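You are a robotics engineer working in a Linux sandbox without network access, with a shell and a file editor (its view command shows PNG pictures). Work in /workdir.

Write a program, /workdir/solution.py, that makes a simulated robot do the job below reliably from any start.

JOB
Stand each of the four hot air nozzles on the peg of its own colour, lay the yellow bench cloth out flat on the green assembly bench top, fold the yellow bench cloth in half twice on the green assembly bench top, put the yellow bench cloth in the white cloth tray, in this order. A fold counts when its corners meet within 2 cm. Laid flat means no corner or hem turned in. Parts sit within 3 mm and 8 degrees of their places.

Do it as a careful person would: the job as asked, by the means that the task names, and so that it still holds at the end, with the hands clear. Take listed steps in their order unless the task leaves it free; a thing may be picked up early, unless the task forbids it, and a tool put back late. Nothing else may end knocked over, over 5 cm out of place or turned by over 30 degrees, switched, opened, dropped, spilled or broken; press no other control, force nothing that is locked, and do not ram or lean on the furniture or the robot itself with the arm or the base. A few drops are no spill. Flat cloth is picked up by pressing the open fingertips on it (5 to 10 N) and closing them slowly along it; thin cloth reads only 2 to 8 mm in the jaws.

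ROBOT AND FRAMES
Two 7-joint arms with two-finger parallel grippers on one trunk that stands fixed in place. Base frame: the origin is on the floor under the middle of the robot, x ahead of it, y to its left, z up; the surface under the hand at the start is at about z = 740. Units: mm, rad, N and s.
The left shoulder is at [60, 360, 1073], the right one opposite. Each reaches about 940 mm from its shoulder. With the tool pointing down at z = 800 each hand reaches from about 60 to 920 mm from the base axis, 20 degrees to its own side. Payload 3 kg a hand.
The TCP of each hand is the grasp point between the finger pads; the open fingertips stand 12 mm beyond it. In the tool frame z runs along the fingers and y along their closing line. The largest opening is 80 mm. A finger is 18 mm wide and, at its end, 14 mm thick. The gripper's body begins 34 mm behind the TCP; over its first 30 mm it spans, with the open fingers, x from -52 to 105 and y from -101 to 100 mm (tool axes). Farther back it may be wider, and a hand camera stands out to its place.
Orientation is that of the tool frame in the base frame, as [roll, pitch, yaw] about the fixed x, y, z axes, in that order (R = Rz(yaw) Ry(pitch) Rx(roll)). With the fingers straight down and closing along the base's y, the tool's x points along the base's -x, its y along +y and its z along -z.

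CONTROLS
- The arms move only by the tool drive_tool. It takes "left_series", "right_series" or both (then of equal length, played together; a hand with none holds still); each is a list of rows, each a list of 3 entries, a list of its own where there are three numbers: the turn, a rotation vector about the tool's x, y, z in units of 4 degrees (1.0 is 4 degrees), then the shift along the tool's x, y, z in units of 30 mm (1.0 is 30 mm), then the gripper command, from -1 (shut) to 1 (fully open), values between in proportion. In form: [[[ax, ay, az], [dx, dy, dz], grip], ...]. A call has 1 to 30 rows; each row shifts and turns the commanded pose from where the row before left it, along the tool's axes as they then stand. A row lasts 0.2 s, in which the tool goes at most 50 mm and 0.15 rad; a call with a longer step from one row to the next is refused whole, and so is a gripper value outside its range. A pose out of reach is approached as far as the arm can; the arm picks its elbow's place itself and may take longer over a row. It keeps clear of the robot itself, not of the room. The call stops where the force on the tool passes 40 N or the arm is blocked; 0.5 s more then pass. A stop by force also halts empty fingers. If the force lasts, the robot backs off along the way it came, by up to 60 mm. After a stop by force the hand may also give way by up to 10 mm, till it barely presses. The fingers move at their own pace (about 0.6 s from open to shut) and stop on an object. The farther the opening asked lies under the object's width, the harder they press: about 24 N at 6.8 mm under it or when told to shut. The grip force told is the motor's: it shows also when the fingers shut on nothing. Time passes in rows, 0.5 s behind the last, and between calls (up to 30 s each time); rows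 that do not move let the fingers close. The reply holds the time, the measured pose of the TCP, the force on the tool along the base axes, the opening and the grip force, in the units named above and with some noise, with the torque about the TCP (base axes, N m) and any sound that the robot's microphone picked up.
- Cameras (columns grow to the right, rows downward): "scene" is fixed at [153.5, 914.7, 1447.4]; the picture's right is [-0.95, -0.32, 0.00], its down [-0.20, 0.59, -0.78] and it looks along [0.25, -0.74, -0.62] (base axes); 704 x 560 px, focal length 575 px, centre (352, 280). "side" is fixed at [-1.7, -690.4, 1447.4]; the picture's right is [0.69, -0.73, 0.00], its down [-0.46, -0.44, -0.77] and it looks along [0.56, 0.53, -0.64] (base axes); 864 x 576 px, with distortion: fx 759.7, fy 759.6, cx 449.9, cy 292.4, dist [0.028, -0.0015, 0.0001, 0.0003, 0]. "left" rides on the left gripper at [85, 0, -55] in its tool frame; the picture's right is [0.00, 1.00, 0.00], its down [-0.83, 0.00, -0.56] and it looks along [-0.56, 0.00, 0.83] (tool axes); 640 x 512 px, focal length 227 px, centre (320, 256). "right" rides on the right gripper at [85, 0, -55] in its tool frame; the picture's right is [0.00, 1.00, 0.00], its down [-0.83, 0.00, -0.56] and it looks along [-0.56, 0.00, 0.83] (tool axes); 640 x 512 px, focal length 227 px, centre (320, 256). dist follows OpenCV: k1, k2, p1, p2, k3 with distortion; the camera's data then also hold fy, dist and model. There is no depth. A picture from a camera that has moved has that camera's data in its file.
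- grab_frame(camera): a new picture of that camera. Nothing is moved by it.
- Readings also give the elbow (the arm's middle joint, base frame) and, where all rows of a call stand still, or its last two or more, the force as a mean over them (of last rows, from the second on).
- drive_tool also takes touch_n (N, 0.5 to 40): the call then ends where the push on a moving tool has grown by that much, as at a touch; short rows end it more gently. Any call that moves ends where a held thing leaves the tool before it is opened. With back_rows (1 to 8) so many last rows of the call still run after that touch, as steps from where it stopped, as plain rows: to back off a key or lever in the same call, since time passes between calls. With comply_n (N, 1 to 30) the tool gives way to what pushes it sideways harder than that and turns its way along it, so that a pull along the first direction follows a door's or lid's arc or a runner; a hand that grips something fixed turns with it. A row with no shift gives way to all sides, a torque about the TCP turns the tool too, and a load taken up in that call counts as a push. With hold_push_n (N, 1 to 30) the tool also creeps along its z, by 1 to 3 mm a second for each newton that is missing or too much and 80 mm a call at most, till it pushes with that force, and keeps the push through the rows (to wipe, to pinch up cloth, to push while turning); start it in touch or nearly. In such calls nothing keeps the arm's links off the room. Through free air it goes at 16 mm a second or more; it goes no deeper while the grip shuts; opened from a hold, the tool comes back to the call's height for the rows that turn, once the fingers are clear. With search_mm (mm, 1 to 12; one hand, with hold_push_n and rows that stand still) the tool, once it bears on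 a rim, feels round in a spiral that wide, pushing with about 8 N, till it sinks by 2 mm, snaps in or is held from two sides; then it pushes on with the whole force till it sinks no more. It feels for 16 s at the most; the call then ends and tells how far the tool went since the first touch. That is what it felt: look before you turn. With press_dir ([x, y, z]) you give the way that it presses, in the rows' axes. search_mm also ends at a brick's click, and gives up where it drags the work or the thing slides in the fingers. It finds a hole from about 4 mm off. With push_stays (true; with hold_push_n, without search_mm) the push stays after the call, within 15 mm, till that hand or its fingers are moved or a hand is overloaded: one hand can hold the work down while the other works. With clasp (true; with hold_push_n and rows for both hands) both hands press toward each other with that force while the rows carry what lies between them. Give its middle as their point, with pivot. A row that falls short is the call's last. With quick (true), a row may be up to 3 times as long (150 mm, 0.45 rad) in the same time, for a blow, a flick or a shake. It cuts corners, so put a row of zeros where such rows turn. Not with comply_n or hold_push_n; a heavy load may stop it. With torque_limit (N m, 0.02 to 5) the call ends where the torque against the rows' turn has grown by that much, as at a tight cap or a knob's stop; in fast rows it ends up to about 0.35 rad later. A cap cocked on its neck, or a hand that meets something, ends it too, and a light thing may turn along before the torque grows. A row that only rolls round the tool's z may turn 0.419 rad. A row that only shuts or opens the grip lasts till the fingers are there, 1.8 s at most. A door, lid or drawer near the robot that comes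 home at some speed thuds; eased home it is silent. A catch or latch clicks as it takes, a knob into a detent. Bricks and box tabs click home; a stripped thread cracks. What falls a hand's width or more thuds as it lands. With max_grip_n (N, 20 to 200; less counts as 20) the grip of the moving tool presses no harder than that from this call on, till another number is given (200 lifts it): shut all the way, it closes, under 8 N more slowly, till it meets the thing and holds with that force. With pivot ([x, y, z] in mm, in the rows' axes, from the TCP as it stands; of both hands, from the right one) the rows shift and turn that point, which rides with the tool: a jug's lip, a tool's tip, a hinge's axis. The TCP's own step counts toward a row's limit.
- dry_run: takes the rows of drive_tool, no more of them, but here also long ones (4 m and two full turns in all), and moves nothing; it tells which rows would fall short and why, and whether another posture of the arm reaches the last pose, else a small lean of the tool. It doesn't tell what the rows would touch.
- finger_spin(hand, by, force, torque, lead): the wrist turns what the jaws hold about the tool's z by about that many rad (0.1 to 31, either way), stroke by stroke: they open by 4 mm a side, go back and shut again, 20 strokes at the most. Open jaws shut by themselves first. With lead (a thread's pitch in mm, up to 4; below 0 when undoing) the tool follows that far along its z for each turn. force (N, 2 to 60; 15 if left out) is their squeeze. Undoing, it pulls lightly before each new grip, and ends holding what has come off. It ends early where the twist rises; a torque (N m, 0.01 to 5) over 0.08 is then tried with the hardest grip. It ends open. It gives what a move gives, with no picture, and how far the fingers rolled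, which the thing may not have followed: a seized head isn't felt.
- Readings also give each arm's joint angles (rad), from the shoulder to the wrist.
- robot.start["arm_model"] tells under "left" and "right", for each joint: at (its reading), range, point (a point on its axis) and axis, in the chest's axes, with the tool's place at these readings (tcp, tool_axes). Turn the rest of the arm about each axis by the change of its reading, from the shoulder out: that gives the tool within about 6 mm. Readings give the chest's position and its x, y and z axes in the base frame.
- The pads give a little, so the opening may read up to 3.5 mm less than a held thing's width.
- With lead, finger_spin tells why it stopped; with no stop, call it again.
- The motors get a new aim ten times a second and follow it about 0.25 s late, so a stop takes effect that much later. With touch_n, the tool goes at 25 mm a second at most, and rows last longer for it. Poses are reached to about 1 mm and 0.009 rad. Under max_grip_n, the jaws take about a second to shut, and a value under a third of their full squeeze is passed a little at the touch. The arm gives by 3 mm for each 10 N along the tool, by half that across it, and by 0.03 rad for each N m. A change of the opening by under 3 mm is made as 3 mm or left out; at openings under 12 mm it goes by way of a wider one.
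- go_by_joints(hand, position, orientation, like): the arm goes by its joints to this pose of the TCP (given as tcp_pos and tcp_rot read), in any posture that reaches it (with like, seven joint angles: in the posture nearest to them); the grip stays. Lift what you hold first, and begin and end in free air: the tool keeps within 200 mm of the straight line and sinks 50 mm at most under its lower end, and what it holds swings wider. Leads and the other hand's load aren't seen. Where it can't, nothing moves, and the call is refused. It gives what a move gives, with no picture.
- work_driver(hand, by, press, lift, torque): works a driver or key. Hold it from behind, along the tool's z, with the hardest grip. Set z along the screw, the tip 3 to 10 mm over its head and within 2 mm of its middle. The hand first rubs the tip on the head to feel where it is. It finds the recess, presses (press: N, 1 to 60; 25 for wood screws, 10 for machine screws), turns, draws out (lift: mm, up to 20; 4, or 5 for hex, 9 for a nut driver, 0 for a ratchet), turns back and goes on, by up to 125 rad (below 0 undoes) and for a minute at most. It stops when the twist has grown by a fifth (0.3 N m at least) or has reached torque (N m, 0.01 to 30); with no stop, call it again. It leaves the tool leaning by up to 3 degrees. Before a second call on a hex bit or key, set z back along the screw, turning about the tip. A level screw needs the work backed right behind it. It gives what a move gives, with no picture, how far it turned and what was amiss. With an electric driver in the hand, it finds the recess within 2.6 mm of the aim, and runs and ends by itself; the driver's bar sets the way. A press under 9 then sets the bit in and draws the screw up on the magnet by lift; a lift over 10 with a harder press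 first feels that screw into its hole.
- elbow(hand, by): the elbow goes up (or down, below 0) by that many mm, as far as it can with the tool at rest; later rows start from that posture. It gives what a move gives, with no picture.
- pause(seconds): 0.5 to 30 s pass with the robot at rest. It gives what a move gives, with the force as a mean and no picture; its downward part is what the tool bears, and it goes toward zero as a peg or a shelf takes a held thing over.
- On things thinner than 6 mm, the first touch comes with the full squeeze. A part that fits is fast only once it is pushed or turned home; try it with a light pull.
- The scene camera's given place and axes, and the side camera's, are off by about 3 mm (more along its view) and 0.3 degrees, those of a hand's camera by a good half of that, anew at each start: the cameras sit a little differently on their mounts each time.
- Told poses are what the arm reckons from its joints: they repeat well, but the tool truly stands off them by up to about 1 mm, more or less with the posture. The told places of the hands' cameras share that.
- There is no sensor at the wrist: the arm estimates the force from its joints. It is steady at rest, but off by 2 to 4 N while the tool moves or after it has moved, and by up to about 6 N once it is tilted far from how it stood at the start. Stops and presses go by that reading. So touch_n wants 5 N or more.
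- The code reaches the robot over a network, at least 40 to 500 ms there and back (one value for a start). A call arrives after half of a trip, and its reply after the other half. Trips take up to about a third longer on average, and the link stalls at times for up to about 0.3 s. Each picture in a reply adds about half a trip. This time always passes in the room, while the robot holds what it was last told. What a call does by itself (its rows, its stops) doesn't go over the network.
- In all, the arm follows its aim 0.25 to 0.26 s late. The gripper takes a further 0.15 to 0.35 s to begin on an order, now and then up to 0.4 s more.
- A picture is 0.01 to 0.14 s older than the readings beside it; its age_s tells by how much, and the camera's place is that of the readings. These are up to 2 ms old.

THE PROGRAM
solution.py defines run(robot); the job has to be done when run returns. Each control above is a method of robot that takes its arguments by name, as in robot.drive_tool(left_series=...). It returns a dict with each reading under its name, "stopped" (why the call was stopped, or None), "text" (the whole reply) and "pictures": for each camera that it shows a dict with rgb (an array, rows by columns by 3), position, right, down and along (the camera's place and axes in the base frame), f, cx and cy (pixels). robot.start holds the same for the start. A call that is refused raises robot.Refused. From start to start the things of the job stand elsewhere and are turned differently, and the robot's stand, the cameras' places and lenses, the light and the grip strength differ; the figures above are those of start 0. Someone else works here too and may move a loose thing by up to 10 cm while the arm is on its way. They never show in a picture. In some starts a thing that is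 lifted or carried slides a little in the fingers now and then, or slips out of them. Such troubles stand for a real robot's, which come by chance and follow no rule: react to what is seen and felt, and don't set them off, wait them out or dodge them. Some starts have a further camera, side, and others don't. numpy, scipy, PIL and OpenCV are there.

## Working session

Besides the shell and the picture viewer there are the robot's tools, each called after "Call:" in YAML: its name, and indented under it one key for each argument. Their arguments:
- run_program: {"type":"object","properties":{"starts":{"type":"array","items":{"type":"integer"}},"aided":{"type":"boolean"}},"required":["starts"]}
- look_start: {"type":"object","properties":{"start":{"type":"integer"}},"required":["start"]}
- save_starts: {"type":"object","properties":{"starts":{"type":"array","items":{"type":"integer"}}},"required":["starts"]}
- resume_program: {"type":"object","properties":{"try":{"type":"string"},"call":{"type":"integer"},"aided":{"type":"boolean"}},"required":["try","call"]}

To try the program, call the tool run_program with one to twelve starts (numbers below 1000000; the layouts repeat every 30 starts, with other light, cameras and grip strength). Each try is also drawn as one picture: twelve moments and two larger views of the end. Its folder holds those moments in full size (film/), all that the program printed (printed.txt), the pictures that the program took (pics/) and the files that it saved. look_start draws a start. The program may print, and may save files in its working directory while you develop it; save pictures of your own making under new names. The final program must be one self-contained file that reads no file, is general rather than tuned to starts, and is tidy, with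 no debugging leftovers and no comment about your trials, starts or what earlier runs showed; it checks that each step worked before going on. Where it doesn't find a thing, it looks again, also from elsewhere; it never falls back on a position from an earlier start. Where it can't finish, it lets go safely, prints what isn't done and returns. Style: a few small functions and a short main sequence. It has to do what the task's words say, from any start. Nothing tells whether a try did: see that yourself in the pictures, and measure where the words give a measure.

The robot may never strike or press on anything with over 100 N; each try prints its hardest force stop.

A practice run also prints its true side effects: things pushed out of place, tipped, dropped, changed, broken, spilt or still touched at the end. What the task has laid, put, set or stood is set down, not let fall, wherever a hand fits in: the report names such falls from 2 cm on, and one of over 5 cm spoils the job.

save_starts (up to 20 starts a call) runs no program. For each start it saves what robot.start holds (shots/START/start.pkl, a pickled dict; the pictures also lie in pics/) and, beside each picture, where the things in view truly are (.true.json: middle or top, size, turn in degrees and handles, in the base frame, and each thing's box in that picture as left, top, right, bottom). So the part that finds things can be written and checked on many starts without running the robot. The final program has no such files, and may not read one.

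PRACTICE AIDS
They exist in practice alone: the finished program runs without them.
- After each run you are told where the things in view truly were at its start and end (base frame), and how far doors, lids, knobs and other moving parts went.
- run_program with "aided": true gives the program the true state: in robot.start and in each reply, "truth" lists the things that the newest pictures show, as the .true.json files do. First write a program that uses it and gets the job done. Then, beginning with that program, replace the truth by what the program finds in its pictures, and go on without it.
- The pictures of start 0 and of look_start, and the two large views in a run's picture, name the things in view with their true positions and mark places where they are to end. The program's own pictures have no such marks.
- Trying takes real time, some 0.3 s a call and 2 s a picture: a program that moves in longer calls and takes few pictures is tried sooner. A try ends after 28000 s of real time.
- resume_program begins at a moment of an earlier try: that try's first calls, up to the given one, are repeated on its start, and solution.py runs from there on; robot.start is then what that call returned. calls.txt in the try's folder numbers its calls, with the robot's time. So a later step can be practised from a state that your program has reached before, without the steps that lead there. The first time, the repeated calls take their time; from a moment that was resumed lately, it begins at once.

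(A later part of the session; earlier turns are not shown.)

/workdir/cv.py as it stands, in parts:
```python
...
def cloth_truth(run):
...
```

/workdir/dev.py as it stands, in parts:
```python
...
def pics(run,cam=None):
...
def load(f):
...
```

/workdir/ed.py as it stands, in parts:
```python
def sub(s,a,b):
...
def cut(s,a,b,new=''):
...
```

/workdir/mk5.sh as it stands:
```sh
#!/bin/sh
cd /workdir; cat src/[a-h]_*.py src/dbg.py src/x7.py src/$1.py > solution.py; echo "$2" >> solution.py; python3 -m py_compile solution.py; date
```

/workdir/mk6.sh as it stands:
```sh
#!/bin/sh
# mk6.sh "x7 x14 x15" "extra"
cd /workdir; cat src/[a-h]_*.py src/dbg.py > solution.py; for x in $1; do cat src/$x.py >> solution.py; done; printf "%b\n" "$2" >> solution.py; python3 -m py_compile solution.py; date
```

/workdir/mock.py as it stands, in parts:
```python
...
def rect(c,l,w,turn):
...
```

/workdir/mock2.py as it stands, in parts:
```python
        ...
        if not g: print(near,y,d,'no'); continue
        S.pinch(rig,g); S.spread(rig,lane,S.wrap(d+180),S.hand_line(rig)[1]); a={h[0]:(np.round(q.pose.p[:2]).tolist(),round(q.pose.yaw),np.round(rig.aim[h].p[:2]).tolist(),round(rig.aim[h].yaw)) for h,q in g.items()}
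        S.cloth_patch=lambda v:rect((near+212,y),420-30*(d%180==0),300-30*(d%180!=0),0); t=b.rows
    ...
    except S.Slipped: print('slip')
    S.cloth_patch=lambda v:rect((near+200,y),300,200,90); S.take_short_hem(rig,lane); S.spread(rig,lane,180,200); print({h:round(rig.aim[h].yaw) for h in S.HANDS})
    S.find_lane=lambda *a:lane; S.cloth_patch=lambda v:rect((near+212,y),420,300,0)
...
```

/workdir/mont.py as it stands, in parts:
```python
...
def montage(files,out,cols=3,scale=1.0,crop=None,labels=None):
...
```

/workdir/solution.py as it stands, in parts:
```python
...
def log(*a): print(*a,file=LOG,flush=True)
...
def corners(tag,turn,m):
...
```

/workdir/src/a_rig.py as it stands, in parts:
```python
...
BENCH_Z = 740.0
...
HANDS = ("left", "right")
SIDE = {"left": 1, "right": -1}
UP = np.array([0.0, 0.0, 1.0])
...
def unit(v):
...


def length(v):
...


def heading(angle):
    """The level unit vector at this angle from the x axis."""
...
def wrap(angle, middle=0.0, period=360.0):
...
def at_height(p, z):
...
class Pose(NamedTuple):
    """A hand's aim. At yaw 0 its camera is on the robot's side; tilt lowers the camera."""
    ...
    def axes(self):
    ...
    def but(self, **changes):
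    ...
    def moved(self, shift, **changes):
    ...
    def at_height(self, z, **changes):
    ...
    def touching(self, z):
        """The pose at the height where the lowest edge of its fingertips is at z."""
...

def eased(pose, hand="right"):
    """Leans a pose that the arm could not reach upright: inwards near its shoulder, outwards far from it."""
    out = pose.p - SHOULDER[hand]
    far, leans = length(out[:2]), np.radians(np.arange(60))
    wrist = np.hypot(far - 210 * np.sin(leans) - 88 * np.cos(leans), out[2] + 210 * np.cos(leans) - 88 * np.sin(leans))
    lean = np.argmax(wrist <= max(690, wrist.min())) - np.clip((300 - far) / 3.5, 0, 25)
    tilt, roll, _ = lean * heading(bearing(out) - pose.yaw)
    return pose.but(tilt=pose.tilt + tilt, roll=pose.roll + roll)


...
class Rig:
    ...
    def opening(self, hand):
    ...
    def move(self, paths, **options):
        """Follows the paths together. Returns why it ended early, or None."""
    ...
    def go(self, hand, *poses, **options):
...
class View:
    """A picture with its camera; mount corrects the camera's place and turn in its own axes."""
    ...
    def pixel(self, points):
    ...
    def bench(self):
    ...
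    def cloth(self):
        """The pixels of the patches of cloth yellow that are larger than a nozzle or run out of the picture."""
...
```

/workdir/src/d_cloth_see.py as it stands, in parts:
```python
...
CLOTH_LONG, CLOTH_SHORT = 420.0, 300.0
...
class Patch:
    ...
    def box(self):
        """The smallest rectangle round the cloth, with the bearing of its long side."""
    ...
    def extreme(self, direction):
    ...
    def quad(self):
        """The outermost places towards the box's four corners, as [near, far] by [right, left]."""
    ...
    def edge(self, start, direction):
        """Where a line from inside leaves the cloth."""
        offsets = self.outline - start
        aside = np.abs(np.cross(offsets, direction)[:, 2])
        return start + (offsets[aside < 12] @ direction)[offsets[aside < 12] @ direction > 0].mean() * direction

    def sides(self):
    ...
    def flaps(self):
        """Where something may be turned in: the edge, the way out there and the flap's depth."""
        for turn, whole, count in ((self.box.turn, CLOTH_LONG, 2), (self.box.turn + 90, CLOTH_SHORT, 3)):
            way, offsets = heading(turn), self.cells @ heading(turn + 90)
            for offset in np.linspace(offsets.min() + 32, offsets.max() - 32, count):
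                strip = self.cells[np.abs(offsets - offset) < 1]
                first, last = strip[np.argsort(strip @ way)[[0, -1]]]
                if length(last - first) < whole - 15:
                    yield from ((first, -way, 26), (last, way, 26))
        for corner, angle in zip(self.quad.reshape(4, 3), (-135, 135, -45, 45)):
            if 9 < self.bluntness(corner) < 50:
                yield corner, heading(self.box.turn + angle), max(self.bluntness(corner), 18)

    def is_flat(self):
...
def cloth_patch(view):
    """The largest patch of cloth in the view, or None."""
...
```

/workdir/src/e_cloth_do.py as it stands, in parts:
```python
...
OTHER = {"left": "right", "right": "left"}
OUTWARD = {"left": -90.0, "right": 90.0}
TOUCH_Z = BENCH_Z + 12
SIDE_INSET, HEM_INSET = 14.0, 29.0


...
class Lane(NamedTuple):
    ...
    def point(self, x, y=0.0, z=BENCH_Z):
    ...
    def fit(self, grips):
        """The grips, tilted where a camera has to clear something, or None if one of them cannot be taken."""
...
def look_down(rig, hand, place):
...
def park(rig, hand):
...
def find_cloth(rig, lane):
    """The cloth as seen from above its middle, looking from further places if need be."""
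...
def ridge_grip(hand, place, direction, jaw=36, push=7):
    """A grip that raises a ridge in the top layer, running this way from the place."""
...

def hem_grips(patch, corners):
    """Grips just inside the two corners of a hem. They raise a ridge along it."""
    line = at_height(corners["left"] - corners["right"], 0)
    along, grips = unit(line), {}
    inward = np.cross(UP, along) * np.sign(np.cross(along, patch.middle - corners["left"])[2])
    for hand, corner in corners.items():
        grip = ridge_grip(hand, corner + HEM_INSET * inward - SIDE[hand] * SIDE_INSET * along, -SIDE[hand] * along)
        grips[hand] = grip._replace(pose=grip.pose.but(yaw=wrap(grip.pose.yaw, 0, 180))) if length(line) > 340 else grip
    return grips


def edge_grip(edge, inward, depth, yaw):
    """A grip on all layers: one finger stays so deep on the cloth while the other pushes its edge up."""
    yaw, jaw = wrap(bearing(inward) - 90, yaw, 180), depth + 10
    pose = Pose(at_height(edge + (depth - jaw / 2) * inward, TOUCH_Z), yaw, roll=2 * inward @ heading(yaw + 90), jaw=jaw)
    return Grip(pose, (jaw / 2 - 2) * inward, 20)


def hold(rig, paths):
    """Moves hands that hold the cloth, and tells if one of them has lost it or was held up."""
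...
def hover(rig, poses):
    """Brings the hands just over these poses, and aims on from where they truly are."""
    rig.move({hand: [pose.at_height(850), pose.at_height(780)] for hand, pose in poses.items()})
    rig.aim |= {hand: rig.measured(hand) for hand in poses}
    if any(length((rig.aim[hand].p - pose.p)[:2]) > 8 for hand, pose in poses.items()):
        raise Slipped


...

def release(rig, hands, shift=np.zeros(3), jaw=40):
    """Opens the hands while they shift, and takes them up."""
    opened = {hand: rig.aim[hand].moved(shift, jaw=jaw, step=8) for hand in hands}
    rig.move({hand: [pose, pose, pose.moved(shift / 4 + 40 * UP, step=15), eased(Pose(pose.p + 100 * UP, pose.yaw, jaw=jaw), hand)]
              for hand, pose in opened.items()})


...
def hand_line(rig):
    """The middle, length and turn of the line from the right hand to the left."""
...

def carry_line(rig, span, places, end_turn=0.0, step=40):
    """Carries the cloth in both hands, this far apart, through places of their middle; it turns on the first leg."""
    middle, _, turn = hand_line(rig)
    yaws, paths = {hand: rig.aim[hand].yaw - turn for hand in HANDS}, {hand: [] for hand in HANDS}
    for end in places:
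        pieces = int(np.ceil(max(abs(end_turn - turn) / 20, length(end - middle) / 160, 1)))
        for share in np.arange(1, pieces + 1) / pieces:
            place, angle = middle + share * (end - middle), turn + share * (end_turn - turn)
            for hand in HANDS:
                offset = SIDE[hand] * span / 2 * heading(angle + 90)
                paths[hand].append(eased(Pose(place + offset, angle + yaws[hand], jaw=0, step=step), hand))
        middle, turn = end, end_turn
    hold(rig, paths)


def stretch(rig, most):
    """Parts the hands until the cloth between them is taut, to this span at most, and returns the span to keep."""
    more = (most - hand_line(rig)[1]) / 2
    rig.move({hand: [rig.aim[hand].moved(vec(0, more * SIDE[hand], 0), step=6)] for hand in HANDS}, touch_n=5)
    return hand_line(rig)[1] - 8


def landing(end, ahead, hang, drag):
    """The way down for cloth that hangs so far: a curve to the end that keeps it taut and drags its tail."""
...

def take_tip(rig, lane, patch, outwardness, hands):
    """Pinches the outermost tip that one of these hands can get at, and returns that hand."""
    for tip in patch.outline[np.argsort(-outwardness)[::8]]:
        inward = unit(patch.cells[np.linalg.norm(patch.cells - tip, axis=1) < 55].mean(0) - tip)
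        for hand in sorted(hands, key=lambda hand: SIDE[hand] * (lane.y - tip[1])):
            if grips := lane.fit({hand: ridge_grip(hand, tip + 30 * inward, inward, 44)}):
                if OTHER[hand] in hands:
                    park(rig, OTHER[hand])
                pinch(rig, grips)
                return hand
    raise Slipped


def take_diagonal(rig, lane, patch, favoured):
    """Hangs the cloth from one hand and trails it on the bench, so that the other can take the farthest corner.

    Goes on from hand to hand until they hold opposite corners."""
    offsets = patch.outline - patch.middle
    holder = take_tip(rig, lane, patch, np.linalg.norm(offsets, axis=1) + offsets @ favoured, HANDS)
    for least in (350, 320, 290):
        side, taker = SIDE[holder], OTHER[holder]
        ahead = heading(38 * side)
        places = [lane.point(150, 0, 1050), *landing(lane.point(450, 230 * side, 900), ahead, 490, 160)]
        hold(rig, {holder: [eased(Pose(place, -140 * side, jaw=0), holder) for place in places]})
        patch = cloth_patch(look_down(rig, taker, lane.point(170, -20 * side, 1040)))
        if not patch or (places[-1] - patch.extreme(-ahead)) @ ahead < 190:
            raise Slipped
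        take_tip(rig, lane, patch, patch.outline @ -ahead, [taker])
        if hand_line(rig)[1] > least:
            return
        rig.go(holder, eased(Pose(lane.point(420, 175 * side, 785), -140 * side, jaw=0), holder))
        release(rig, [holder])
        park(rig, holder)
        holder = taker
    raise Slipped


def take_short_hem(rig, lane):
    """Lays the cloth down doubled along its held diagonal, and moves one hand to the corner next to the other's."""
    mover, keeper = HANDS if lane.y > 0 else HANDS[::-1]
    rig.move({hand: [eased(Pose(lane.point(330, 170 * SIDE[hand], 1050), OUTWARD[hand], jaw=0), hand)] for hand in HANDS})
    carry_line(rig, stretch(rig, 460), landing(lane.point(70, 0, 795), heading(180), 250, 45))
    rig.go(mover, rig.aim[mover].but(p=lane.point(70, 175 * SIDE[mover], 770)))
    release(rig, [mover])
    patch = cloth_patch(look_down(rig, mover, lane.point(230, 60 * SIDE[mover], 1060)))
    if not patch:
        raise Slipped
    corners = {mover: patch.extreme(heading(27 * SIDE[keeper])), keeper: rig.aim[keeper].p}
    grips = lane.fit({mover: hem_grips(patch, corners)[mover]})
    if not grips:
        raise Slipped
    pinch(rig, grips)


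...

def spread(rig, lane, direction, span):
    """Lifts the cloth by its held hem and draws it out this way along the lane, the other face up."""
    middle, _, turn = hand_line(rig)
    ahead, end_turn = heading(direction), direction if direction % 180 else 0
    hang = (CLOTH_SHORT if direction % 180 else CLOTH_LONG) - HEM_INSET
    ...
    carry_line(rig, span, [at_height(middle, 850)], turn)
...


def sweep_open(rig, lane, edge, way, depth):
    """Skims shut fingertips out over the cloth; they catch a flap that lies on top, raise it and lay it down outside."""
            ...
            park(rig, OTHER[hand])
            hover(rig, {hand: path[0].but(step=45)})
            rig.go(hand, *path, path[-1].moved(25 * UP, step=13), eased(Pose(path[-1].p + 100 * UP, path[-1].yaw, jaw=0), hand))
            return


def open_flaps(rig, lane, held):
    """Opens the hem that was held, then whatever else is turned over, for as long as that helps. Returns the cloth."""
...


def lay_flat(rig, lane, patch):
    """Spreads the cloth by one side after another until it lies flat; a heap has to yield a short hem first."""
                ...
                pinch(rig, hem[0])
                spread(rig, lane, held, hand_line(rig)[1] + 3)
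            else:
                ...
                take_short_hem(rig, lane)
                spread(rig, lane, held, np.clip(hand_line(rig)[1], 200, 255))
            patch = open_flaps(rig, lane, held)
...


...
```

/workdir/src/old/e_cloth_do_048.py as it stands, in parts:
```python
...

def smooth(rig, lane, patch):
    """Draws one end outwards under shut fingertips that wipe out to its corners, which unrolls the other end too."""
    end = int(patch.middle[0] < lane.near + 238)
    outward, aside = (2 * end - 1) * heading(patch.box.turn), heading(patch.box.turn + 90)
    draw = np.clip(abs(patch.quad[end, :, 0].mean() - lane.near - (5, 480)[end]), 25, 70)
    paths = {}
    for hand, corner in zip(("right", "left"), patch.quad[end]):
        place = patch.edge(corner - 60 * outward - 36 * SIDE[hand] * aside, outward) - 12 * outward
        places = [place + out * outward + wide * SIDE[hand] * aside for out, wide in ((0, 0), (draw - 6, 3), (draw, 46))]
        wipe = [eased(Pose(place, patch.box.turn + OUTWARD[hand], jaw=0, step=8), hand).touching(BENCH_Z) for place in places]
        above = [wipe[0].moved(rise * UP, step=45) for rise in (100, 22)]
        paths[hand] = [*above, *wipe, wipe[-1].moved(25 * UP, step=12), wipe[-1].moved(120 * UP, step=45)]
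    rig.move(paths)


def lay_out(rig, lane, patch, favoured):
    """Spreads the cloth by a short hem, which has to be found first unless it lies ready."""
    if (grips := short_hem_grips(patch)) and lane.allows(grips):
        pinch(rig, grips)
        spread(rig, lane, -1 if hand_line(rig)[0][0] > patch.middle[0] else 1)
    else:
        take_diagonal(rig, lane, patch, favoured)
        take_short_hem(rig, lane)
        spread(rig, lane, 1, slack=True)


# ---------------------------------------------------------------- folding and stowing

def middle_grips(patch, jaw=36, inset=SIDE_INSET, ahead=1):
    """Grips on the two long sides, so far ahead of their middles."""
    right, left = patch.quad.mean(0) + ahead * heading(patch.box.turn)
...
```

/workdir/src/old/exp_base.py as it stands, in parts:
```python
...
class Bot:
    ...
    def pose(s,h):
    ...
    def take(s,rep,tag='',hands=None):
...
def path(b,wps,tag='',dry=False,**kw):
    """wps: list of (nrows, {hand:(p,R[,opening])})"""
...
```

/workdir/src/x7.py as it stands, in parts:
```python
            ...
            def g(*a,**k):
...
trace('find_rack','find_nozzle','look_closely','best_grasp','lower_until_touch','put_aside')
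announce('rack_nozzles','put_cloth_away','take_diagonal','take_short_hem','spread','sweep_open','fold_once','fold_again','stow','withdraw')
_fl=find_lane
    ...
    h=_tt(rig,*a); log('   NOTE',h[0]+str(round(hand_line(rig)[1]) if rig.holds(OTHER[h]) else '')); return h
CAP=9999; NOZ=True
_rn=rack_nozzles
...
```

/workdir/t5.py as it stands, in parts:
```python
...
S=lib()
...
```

```bash
cd /workdir && python3 - <<'EOF'
from ed import *
s=open('src/a_rig.py').read()
s=sub(s,'def eased(pose, hand="right"):','def eased(pose, hand="right", least=0):')
s=sub(s,"lean = np.argmax(wrist <= max(690, wrist.min())) - np.clip","lean = max(least, np.argmax(wrist <= max(690, wrist.min()))) - np.clip")
open('src/a_rig.py','w').write(s)

s=open('src/d_cloth_see.py').read()
s=sub(s,'''        aside = np.abs(np.cross(offsets, direction)[:, 2])
        return start + (offsets[aside < 12] @ direction)[offsets[aside < 12] @ direction > 0].mean() * direction
''','''        ahead = offsets[(np.abs(np.cross(offsets, direction)[:, 2]) < 12) & (offsets @ direction > 0)] @ direction
        return start + ahead.sum() / max(len(ahead), 1) * direction

    def legs(self, index):
        """The ways that the outline takes from its point of this index, forwards and backwards."""
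        return [unit(np.subtract(*self.outline.take(index + way * np.array([50, 8]), 0, mode="wrap"))) for way in (1, -1)]
''')
s=sub(s,'''        for corner, angle in zip(self.quad.reshape(4, 3), (-135, 135, -45, 45)):
''','''        yield from self.ears()

    def ears(self):
        for corner, angle in zip(self.quad.reshape(4, 3), (-135, 135, -45, 45)):
''')
open('src/d_cloth_see.py','w').write(s)

s=open('src/e_cloth_do.py').read()
s=cut(s,'def hem_grips','def edge_grip','''def corner_grip(hand, corner, along, inside):
    """A grip just inside a corner that raises a ridge along one of its hems; the cloth lies on the inside's side of that."""
    inward = np.cross(UP, along) * np.sign(np.cross(along, inside)[2])
    return ridge_grip(hand, corner + HEM_INSET * inward + SIDE_INSET * along, along)


def hem_grips(patch, corners):
    """Grips on both corners of a hem. On a long one, both cameras face the robot."""
    grips = {hand: corner_grip(hand, corner, unit(at_height(corners[OTHER[hand]] - corner, 0)), patch.middle - corner)
             for hand, corner in corners.items()}
    if length(corners["left"] - corners["right"]) < LONG_SPAN:
        return grips
    return {hand: grip._replace(pose=grip.pose.but(yaw=wrap(grip.pose.yaw, 0, 180))) for hand, grip in grips.items()}


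def tip_grips(hand, patch, index):
    """The grips that suit a tip of the outline: along a hem if it is a square corner, else straight into the cloth."""
    tip, legs = patch.outline[index], patch.legs(index)
    inward = unit(patch.cells[np.linalg.norm(patch.cells - tip, axis=1) < 55].mean(0) - tip)
    square = abs(legs[0] @ legs[1]) < 0.35
    grips = [corner_grip(hand, tip - inward, leg, inward) for leg in legs if square]
    return sorted(grips, key=lambda grip: abs(grip.pose.yaw)) + [ridge_grip(hand, tip + 30 * inward, inward, 44)]


''')
s=sub(s,"SIDE_INSET, HEM_INSET = 14.0, 29.0\n","SIDE_INSET, HEM_INSET, LONG_SPAN = 14.0, 29.0, 340.0\n")
s=cut(s,'def carry_line','def stretch','''def carry_line(rig, span, places, end_turn=0.0, step=40):
    """Carries the cloth in both hands, this far apart, through places of their middle; it turns on the first leg.

    A hand that is held high on the other arm's side leans clear of that arm."""
    middle, _, turn = hand_line(rig)
    yaws = {hand: wrap(OUTWARD[hand], rig.aim[hand].yaw - turn, 180) if span > LONG_SPAN else OUTWARD[hand] for hand in HANDS}
    paths = {hand: [] for hand in HANDS}
    for end in places:
        pieces = int(np.ceil(max(abs(end_turn - turn) / 20, length(end - middle) / 160, 1)))
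        for share, hand in product(np.arange(1, pieces + 1) / pieces, HANDS):
            angle = turn + share * (end_turn - turn)
            place = middle + share * (end - middle) + SIDE[hand] * span / 2 * heading(angle + 90)
            lean = np.clip((-SIDE[hand] * place[1] - 50) / 4.5, 0, 40) * np.clip((place[2] - 800) / 120, 0, 1)
            paths[hand].append(eased(Pose(place, angle + yaws[hand], jaw=0, step=step), hand, lean))
        middle, turn = end, end_turn
    hold(rig, paths)


''')
s=cut(s,'def take_tip','def take_short_hem','''def take_tip(rig, lane, patch, outwardness, hands):
    """Pinches the outermost tip that one of these hands can get at, and returns that hand."""
    for index in np.argsort(-outwardness)[::8]:
        index = patch.sharpest(index)
        for hand in sorted(hands, key=lambda hand: SIDE[hand] * (lane.y - patch.outline[index, 1])):
            if grips := next(filter(None, (lane.fit({hand: grip}) for grip in tip_grips(hand, patch, index))), None):
                if OTHER[hand] in hands:
                    park(rig, OTHER[hand])
                pinch(rig, grips)
                return hand
    raise Slipped


def trail(rig, lane, holder):
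    """Hangs the cloth from one hand and trails it on the bench. Returns what lies there, and the way to its tail."""
    side = SIDE[holder]
    ahead = heading(38 * side)
    for end, hang, drag, least in ((lane.point(450, 230 * side, 900), 490, 160, 220), (lane.point(310, 120 * side, 850), 320, 90, 165)):
        places = [lane.point(150, 0, 1050), *landing(end, ahead, hang, drag)]
        hold(rig, {holder: [eased(Pose(place, -140 * side, jaw=0), holder) for place in places]})
        patch = cloth_patch(look_down(rig, OTHER[holder], lane.point(170, -20 * side, 1040) - (490 - hang) * ahead / 2))
        if patch and (end - patch.extreme(-ahead)) @ ahead > least:
            return patch, -ahead
        park(rig, OTHER[holder])
    raise Slipped


def take_diagonal(rig, lane, patch, favoured):
    """Passes the cloth from hand to hand, each taking the corner farthest from the other, until they hold opposite ones."""
    offsets = patch.outline - patch.middle
    holder = take_tip(rig, lane, patch, np.linalg.norm(offsets, axis=1) + offsets @ favoured, HANDS)
    for least in (350, 330, 310, 290):
        patch, tailwards = trail(rig, lane, holder)
        taker = take_tip(rig, lane, patch, patch.outline @ tailwards, [OTHER[holder]])
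        if hand_line(rig)[1] > least:
            return
        rig.go(holder, eased(Pose(at_height(rig.aim[holder].p, 785) - (30, 55 * SIDE[holder], 0), rig.aim[holder].yaw, jaw=0), holder))
        release(rig, [holder])
        park(rig, holder)
        holder = taker
    raise Slipped


''')
s=cut(s,'def spread(','def sweep_open','''def spread(rig, lane, direction, slack=False):
    """Lifts the cloth by its held hem and draws it out this way along the lane, the other face up."""
    middle, span, turn = hand_line(rig)
    ahead, end_turn = heading(direction), direction if direction % 180 else 0
    hang, span = (CLOTH_SHORT if direction % 180 else CLOTH_LONG) - HEM_INSET, np.clip(span, 200, 250) if slack else span + 3
    places = landing(lane.point(217, 0, 766) + ((hang - HEM_INSET) / 2 - 20) * ahead, ahead, hang, 25)
    carry_line(rig, span, [at_height(middle, 850)], turn)
    carry_line(rig, span, [places[0] + 40 * ahead - 20 * UP], end_turn)
    carry_line(rig, stretch(rig, 272) if slack else span, places, end_turn)
    release(rig, HANDS, 15 * ahead, 50)


''')
s=cut(s,'def open_flaps','def lay_flat','''def smooth(rig, lane, patch):
    """Draws one end outwards under shut fingertips that wipe out to its corners, which pulls out wrinkles."""
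    end = int(patch.middle[0] < lane.near + 230)
    outward, aside = (2 * end - 1) * heading(patch.box.turn), heading(patch.box.turn + 90)
    paths = {}
    for hand, corner in zip(("right", "left"), patch.quad[end]):
        place = patch.edge(corner - 60 * outward - 36 * SIDE[hand] * aside, outward) - 12 * outward
        places = [place + out * outward + wide * SIDE[hand] * aside for out, wide in ((0, 0), (30, 3), (36, 46))]
        wipe = [eased(Pose(place, patch.box.turn + OUTWARD[hand], jaw=0, step=8), hand).touching(BENCH_Z) for place in places]
        paths[hand] = [wipe[0].moved(6 * UP), wipe[0].but(step=2), *wipe[1:], *lift_off(wipe[-1], hand)]
    hover(rig, {hand: path[0] for hand, path in paths.items()})
    rig.move(paths)


def open_flaps(rig, lane, held):
    """Opens the hem that was held; if little else is amiss, also the other flaps and the wrinkles. Returns the cloth."""
    patch = find_cloth(rig, lane)
    for facing, least in ((0.9, 0.0), (-1.1, 0.87)):
        flaps = sorted((flap for flap in patch.flaps() if flap[1] @ heading(held) > facing), key=lambda flap: -lane.y * flap[0][1])
        if patch.share > least and 0 < len(flaps) < 7:
            for flap in flaps[:None if patch.share > 0.8 else 1]:
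                sweep_open(rig, lane, *flap)
            patch = find_cloth(rig, lane)
    if patch.share > 0.92 and not patch.is_flat() and not any(patch.ears()):
        smooth(rig, lane, patch)
        patch = find_cloth(rig, lane)
    return patch


''')
s=sub(s,'''            hover(rig, {hand: path[0].but(step=45)})
            rig.go(hand, *path, path[-1].moved(25 * UP, step=13), eased(Pose(path[-1].p + 100 * UP, path[-1].yaw, jaw=0), hand))
''','''            hover(rig, {hand: path[0]})
            rig.go(hand, *path, *lift_off(path[-1], hand))
''')
s=sub(s,"rig.move({hand: [pose.at_height(850), pose.at_height(780)] for","rig.move({hand: [pose.at_height(z, step=45) for z in (850, 780)] for")
s=sub(s,'''def release(rig''','''def lift_off(pose, hand):
    return pose.moved(25 * UP, step=13), eased(Pose(pose.p + 100 * UP, pose.yaw, jaw=pose.jaw), hand)


def release(rig''')
s=sub(s,"spread(rig, lane, held, hand_line(rig)[1] + 3)","spread(rig, lane, held)")
s=sub(s,"spread(rig, lane, held, np.clip(hand_line(rig)[1], 200, 255))","spread(rig, lane, held, slack=True)")
open('src/e_cloth_do.py','w').write(s)

s=open('src/d_cloth_see.py').read()
s=sub(s,'''    def legs(self''','''    def sharpest(self, index):
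        """The index of the outline's most pointed place near this one."""
        before, here, after = (self.outline.take(index + np.arange(-12, 13) + shift, 0, mode="wrap") for shift in (-25, 0, 25))
        return (index - 12 + np.linalg.norm(before + after - 2 * here, axis=1).argmax()) % len(self.outline)

    def legs(self''')
open('src/d_cloth_see.py','w').write(s)
s=open('src/x7.py').read()
s=sub(s,"'sweep_open',","'sweep_open','smooth',")
s=sub(s,"CAP=9999;","""_pi=pinch
def pinch(rig,grips):
    try: _pi(rig,grips)
    finally: log('   NOTE','p'+'+'.join(f"{g.pose.jaw:.0f}:{rig.opening(h):.0f}" for h,g in grips.items()))
CAP=9999;""")
open('src/x7.py','w').write(s)
s=open('mock2.py').read()
s=sub(s,"S.spread(rig,lane,S.wrap(d+180),S.hand_line(rig)[1])","S.spread(rig,lane,S.wrap(d+180))")
s=sub(s,"S.spread(rig,lane,180,200)","S.spread(rig,lane,180,True); S.smooth(rig,lane,rect((near+212,y),420,300,0))")
open('mock2.py','w').write(s)
EOF
python3 mock2.py x7 x14 | cut -c1-200 | head -7; ./mk6.sh "" ""; cat > tv.py <<'EOF'
# python3 tv.py run:call,call ... : draws the tip grip that would be chosen
from cv import *
import solution as Q
I=[];L=[]
for a in sys.argv[1:]:
    run,ns=a.split(':'); ct=cloth_truth(run)
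    for f,(m,T,op) in zip(pics(run)[-len(ct):],ct):
        if m not in map(int,ns.split(',')): continue
        v=Q.View(load(f)); p=Q.cloth_patch(v); hand='left' if 'left' in f else 'right'
        trailing=p.box.long>290
        o=p.outline@-Q.heading(38*Q.SIDE[Q.OTHER[hand]]) if trailing else np.linalg.norm(p.outline-p.middle,axis=1)
        i=p.sharpest(np.argmax(o)); g=Q.tip_grips(hand,p,i); c=p.outline[i]
        gr=np.stack(np.meshgrid(np.arange(90,-90,-.7),np.arange(90,-90,-.7),indexing='ij'),-1); P=np.concatenate([gr+c[:2],np.full(gr.shape[:2]+(1,),742.)],-1)
        px=v.pixel(P).astype(np.float32); im=cv2.remap(v.rgb[...,::-1].copy(),px[...,0],px[...,1],cv2.INTER_CUBIC)
        uv=lambda q:(int((90-(q[1]-c[1]))/.7),int((90-(q[0]-c[0]))/.7))
        q=g[0].pose; x,y=q.axes[:,0],q.axes[:,1]
        for sg in(1,-1): cv2.polylines(im,[np.array([uv(q.p+a*9*x+sg*(q.jaw/2+b)*y) for a,b in((1,0),(1,14),(-1,14),(-1,0))])],True,(0,0,255))
        for t in T: cv2.circle(im,uv(t),3,(255,255,255))
        I.append(im); l=p.legs(i); L.append(f'{run[9:]}#{m} {l[0]@l[1]:.2f} y{q.yaw:.0f}')
montage(I,'view/a.png',6,labels=L)
EOF
python3 tv.py 062_start20:8,25,35,47 062_start22:8,19,31,86 062_start4:8,16,27,36,48 062_start10:10,18 045_start19:99,117,134
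```

```text
374 20 0 2 {'l': ([765.0, 154.0], -90, [415.0, 154.0], -90), 'r': ([765.0, -114.0], 90, [415.0, -114.0], 90)} {'l': 832, 'r': 843} 17 96
374 20 180 2 {'l': ([407.0, 154.0], -90, [767.0, 154.0], -90), 'r': ([407.0, -114.0], 90, [767.0, -114.0], 90)} {'l': 781, 'r': 794} 17 97
374 20 90 2 {'l': ([780.0, 139.0], 0, [785.0, -96.0], 0), 'r': ([392.0, 139.0], 0, [397.0, -96.0], 0)} {'l': 858, 'r': 769} 16 102
374 20 -90 2 {'l': ([392.0, -99.0], 0, [397.0, 136.0], 0), 'r': ([780.0, -99.0], 0, [785.0, 136.0], 0)} {'l': 753, 'r': 880} 16 97
g {'l': 834, 'r': 586}; g {'l': 656, 'r': 804}; stow {'l': 785}; {'left': -90, 'right': 90}
the cloth could not be folded and put in the tray
350 -77 0 2 {'l': ([741.0, 57.0], -90, [391.0, 57.0], -90), 'r': ([741.0, -211.0], 90, [391.0, -211.0], 90)} {'l': 839, 'r': 796} 17 95
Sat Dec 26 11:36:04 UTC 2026
```

```bash
cd /workdir && ls && wc -l src/*.py && cat src/a_rig.py
```

```text
__pycache__
allp.py
an1.py
cc.py
cs.py
csum.sh
cv.py
cz.py
dev.py
ed.py
fing.py
lay.py
lg.sh
log.txt
mk.sh
mk4.sh
mk5.sh
mk6.sh
mock.py
mock2.py
mont.py
nsum.sh
pics
runs
shots
solution.py
src
start0
summ.py
t1.py
t2.py
t3.py
t4.py
t5.py
tv.py
view
vis.py
  279 src/a_rig.py
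  222 src/b_noz_see.py
  169 src/c_noz_do.py
  150 src/d_cloth_see.py
   52 src/dbg.py
  422 src/e_cloth_do.py
   28 src/f_main.py
   13 src/x1.py
   31 src/x10.py
   22 src/x11.py
   29 src/x12.py
   26 src/x13.py
    9 src/x14.py
    7 src/x15.py
   15 src/x16.py
   16 src/x17.py
   14 src/x18.py
   15 src/x19.py
    7 src/x2.py
   13 src/x20.py
   11 src/x21.py
    7 src/x22.py
   27 src/x23.py
   19 src/x24.py
   11 src/x25.py
    2 src/x26.py
   32 src/x3.py
   30 src/x4.py
   52 src/x5.py
   38 src/x6.py
   44 src/x7.py
   10 src/x8.py
   48 src/x9.py
 1870 total
"""Stand four nozzles on their pegs, spread a cloth, fold it twice and put it in the tray.

Lengths are in mm and angles in degrees, in the robot's base frame.
"""
from contextlib import suppress
from functools import cached_property
from itertools import product
from typing import NamedTuple

import cv2
import numpy as np
from scipy import ndimage
from scipy.optimize import least_squares
from scipy.spatial.transform import Rotation

BENCH_Z = 740.0
BENCH_TINT = np.array([-0.33, 0.0, -0.20], np.float32)
HANDS = ("left", "right")
SIDE = {"left": 1, "right": -1}
UP = np.array([0.0, 0.0, 1.0])


class Trouble(Exception):
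    """A step could not be carried out."""


class Slipped(Exception):
    """A grip missed or was lost; the step can be tried again."""


def vec(*values):
    return np.array(values, float)


def unit(v):
    return np.asarray(v, float) / max(np.linalg.norm(v), 1e-9)


def length(v):
    return float(np.linalg.norm(v))


def heading(angle):
    """The level unit vector at this angle from the x axis."""
    return vec(np.cos(np.radians(angle)), np.sin(np.radians(angle)), 0)


def bearing(v):
    return float(np.degrees(np.arctan2(v[1], v[0])))


def wrap(angle, middle=0.0, period=360.0):
    return (angle - middle + period / 2) % period - period / 2 + middle


def at_height(p, z):
    return vec(p[0], p[1], z)


# ---------------------------------------------------------------- moving

FINGERS_DOWN = np.diag([-1.0, 1.0, -1.0])
SHOULDER = {"left": vec(60, 360, 1073), "right": vec(60, -360, 1073)}


class Pose(NamedTuple):
    """A hand's aim. At yaw 0 its camera is on the robot's side; tilt lowers the camera."""
    p: np.ndarray
    yaw: float = 0.0
    tilt: float = 0.0
    roll: float = 0.0
    jaw: float = 80.0
    step: float = 45.0

    @property
    def axes(self):
        turn = Rotation.from_euler("ZYX", [self.yaw, -self.tilt, self.roll], degrees=True)
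        return turn.as_matrix() @ FINGERS_DOWN

    def but(self, **changes):
        return self._replace(**changes)

    def moved(self, shift, **changes):
        return self._replace(p=self.p + shift, **changes)

    def backed(self, distance, **changes):
        return self.moved(-distance * self.axes[:, 2], **changes)

    def at_height(self, z, **changes):
        return self._replace(p=at_height(self.p, z), **changes)

    def touching(self, z):
        """The pose at the height where the lowest edge of its fingertips is at z."""
        return self.at_height(z + abs(self.axes[2]) @ (9, self.jaw / 2 + 14, 12))

    def towards(self, other, share):
        return Pose(*(a + (b - a) * share for a, b in zip(self, other)))


def eased(pose, hand="right", least=0):
    """Leans a pose that the arm could not reach upright: inwards near its shoulder, outwards far from it."""
    out = pose.p - SHOULDER[hand]
    far, leans = length(out[:2]), np.radians(np.arange(60))
    wrist = np.hypot(far - 210 * np.sin(leans) - 88 * np.cos(leans), out[2] + 210 * np.cos(leans) - 88 * np.sin(leans))
    lean = max(least, np.argmax(wrist <= max(690, wrist.min()))) - np.clip((300 - far) / 3.5, 0, 25)
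    tilt, roll, _ = lean * heading(bearing(out) - pose.yaw)
    return pose.but(tilt=pose.tilt + tilt, roll=pose.roll + roll)


def rows_needed(start, end):
    turn = length([end.yaw - start.yaw, end.tilt - start.tilt, end.roll - start.roll])
    return int(np.ceil(max(length(end.p - start.p) / end.step, turn / min(7.5, end.step / 2), 1)))


def row_between(start, end):
    turn = Rotation.from_matrix(start.axes.T @ end.axes).as_rotvec(degrees=True)
    shift = start.axes.T @ (end.p - start.p)
    return [(turn / 4).tolist(), (shift / 30).tolist(), float(np.clip(end.jaw / 40 - 1, -1, 1))]


class Rig:
    """Moves the hands through lists of poses and keeps the latest readings."""

    def __init__(self, robot):
        self.robot = robot
        self.reading = robot.start
        self.aim = {hand: Pose(None) for hand in HANDS}
        self.mount = {hand: np.zeros(6) for hand in HANDS}
        for hand in HANDS:
            self.aim[hand] = self.measured(hand)

    def measured(self, hand):
        axes = Rotation.from_euler("xyz", self.reading[hand + "_tcp_rot"]).as_matrix()
        yaw, pitch, roll = Rotation.from_matrix(axes @ FINGERS_DOWN).as_euler("ZYX", degrees=True)
        aim = self.aim[hand]
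        return Pose(vec(*self.reading[hand + "_tcp_pos"]), wrap(yaw, aim.yaw), -pitch, roll, aim.jaw)

    def opening(self, hand):
        return self.reading[hand + "_opening"]

    def holds(self, hand):
        return self.aim[hand].jaw == 0 and self.opening(hand) > 0.7

    def track(self, paths):
        """Every hand's pose, row by row, from its present aim along its path."""
        track = {hand: [self.aim[hand]] for hand in paths}
        for leg in zip(*paths.values()):
            starts = [track[hand][-1] for hand in paths]
            count = max(map(rows_needed, starts, leg))
            for hand, start, end in zip(paths, starts, leg):
                track[hand] += [start.towards(end, (i + 1) / count) for i in range(count)]
        return track

    def move(self, paths, **options):
        """Follows the paths together. Returns why it ended early, or None."""
        track = self.track(paths)
        for first in range(0, len(next(iter(track.values()))) - 1, 30):
            part = {hand: poses[first:first + 31] for hand, poses in track.items()}
            series = {hand + "_series": list(map(row_between, poses, poses[1:])) for hand, poses in part.items()}
            self.reading = self.robot.drive_tool(**series, **options)
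            reason = self.reading["stopped"] or next((key for key in self.reading if "out of reach" in key), None)
            for hand, poses in part.items():
                self.aim[hand] = poses[-1].but(step=45.0)
                if reason or "hold_push_n" in options:
                    self.aim[hand] = self.measured(hand)
            if reason:
                return reason
        return None

    def go(self, hand, *poses, **options):
        return self.move({hand: poses}, **options)

    def travel(self, hand, pose):
        """Takes an empty hand to a pose in free air, and sets its elbow upright if that has drifted aside."""
        pose = eased(pose, hand)
        self.go(hand, pose)
        if abs(self.reading[hand + "_joint angles"][2]) > 0.5:
            swing = bearing(pose.p - SHOULDER[hand])
            shoulder, wrist = -SIDE[hand] * np.radians([swing, swing - pose.yaw])
            turn = Rotation.from_matrix(pose.axes).as_euler("xyz")
            with suppress(self.robot.Refused):
                self.reading = self.robot.go_by_joints(hand=hand, position=pose.p.tolist(), orientation=turn.tolist(),
                                                       like=[float(shoulder), 0, 0, 2.2, 0, 1, float(wrist)])
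                self.aim[hand] = pose

    def look(self, hand):
        return View(self.robot.grab_frame(camera=hand)["pictures"][hand], self.mount[hand])


# ---------------------------------------------------------------- seeing

def bench_green(logs):
    return (logs[..., 0] - logs[..., 1] < -0.15) & (logs[..., 2] - logs[..., 1] < -0.05)


class View:
    """A picture with its camera; mount corrects the camera's place and turn in its own axes."""

    def __init__(self, picture, mount=np.zeros(6)):
        self.picture = picture
        self.rgb = np.ascontiguousarray(picture["rgb"])
        axes = np.array([picture["right"], picture["down"], picture["along"]], float).T
        self.place = vec(*picture["position"]) + axes @ mount[:3]
        self.axes = axes @ Rotation.from_rotvec(mount[3:], degrees=True).as_matrix()
        self.focal = picture["f"]
        self.centre = vec(picture["cx"], picture["cy"]) - 0.5

    def pixel(self, points):
        local = (np.asarray(points, float) - self.place) @ self.axes
        return self.centre + self.focal * local[..., :2] / np.maximum(local[..., 2:], 1e-3)

    def ray(self, pixels):
        flat = (np.asarray(pixels, float) - self.centre) / self.focal
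        return np.concatenate([flat, np.ones_like(flat[..., :1])], -1) @ self.axes.T

    def on_level(self, pixels, z):
        rays = self.ray(pixels)
        return self.place + rays * (z - self.place[2]) / np.minimum(rays[..., 2:], -1e-6)

    @cached_property
    def logs(self):
        """Log red, green and blue, balanced so that the green bench top has its usual tint."""
        logs = np.log(cv2.GaussianBlur(self.rgb.astype(np.float32), (0, 0), 0.8) + 6)
        tints = (logs - logs[..., 1:2])[bench_green(logs)]
        return logs + BENCH_TINT - np.median(tints, 0) if len(tints) > 15000 else logs

    @cached_property
    def bench(self):
        return bench_green(self.logs)

    @cached_property
    def cues(self):
        """How strongly each pixel looks like each collar colour, or like metal, from -1 to 1."""
        red, green, blue = np.moveaxis(self.logs, -1, 0)
        coarse = np.clip(self.logs[::2, ::2] * 44, 0, 255).astype(np.uint8)
        ground = cv2.resize(cv2.medianBlur(coarse, 41), red.shape[::-1]) / np.float32(44)
        blue_bench = ndimage.maximum_filter(ground[..., 2] - ground[..., 0], 41) > 0.4
        yellow_hue = np.minimum(red - green + 0.1, green - red + 0.45)
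        green_hue = np.minimum(green - blue, green - red) - 0.2
        cues = {"red": np.minimum(red - green - 0.45, green - blue + 0.3),
                "yellow": np.minimum(green - blue - 0.6, 2 * yellow_hue) - 9 * ndimage.maximum_filter(self.cloth, 9),
                "green": 2 * np.minimum(green - (red + blue) / 2 - 0.36, green_hue),
                "blue": np.minimum(blue - red - np.where(blue_bench, 0.66, 0.4), blue - green - 0.1)}
        change = self.logs - ground
        strange = np.linalg.norm(change - 0.85 * change.mean(-1, keepdims=True), axis=-1)
        cues["metal"] = np.minimum(2.5 * (strange - 0.1), -np.max(list(cues.values()), 0))
        return {name: np.clip(cue / 0.15, -1, 1) for name, cue in cues.items()}

    @cached_property
    def cloth(self):
        """The pixels of the patches of cloth yellow that are larger than a nozzle or run out of the picture."""
        red, green, blue = np.moveaxis(self.logs, -1, 0)
        yellow = (green - blue > 0.42) & (red - green > -0.08) & (red - green < 0.5)
        core = ndimage.binary_opening(yellow, np.ones((3, 3)))
        _, patches, stats, middles = cv2.connectedComponentsWithStats(core.astype(np.uint8))
        left, top, width, _, pixels = stats.T
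        large = (self.area(middles, pixels, BENCH_Z + 15) > 1300) | (left == 0) | (top == 0) | (left + width == red.shape[1])
        sheen = (green - blue > 0.24) & (red - green > -0.08)
        return ndimage.binary_fill_holes(ndimage.binary_dilation(core & large[patches], iterations=4, mask=sheen & ~self.bench))

    def area(self, middles, pixels, z):
        """The area, square to the line of sight, of patches of so many pixels that lie at this height."""
        depths = (self.on_level(middles, z) - self.place) @ self.axes[:, 2]
        return pixels * (depths / self.focal) ** 2 / np.linalg.norm(self.ray(middles), axis=-1)

    def sample(self, image, points, outside=0.0):
        """The image's values where the points show; outside where the hand hides them."""
        columns, rows = np.moveaxis(self.pixel(points), -1, 0)
        values = ndimage.map_coordinates(image, [rows, columns], order=1, cval=outside)
        hidden = (rows > 430) | ((rows > 312) & (np.abs(columns - self.centre[0]) > 75))
        return np.where(hidden, outside, values)


def blobs(view, colour, z, least, most):
    """The middle pixels of the patches of a colour whose area, taken at this height, lies between the bounds."""
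    mask = ndimage.binary_opening(view.cues[colour] > -0.3, np.ones((3, 3)))
    _, _, stats, middles = cv2.connectedComponentsWithStats(mask.astype(np.uint8))
    areas = view.area(middles[1:], stats[1:, cv2.CC_STAT_AREA], z)
    return middles[1:][(areas > least) & (areas < most)]
```

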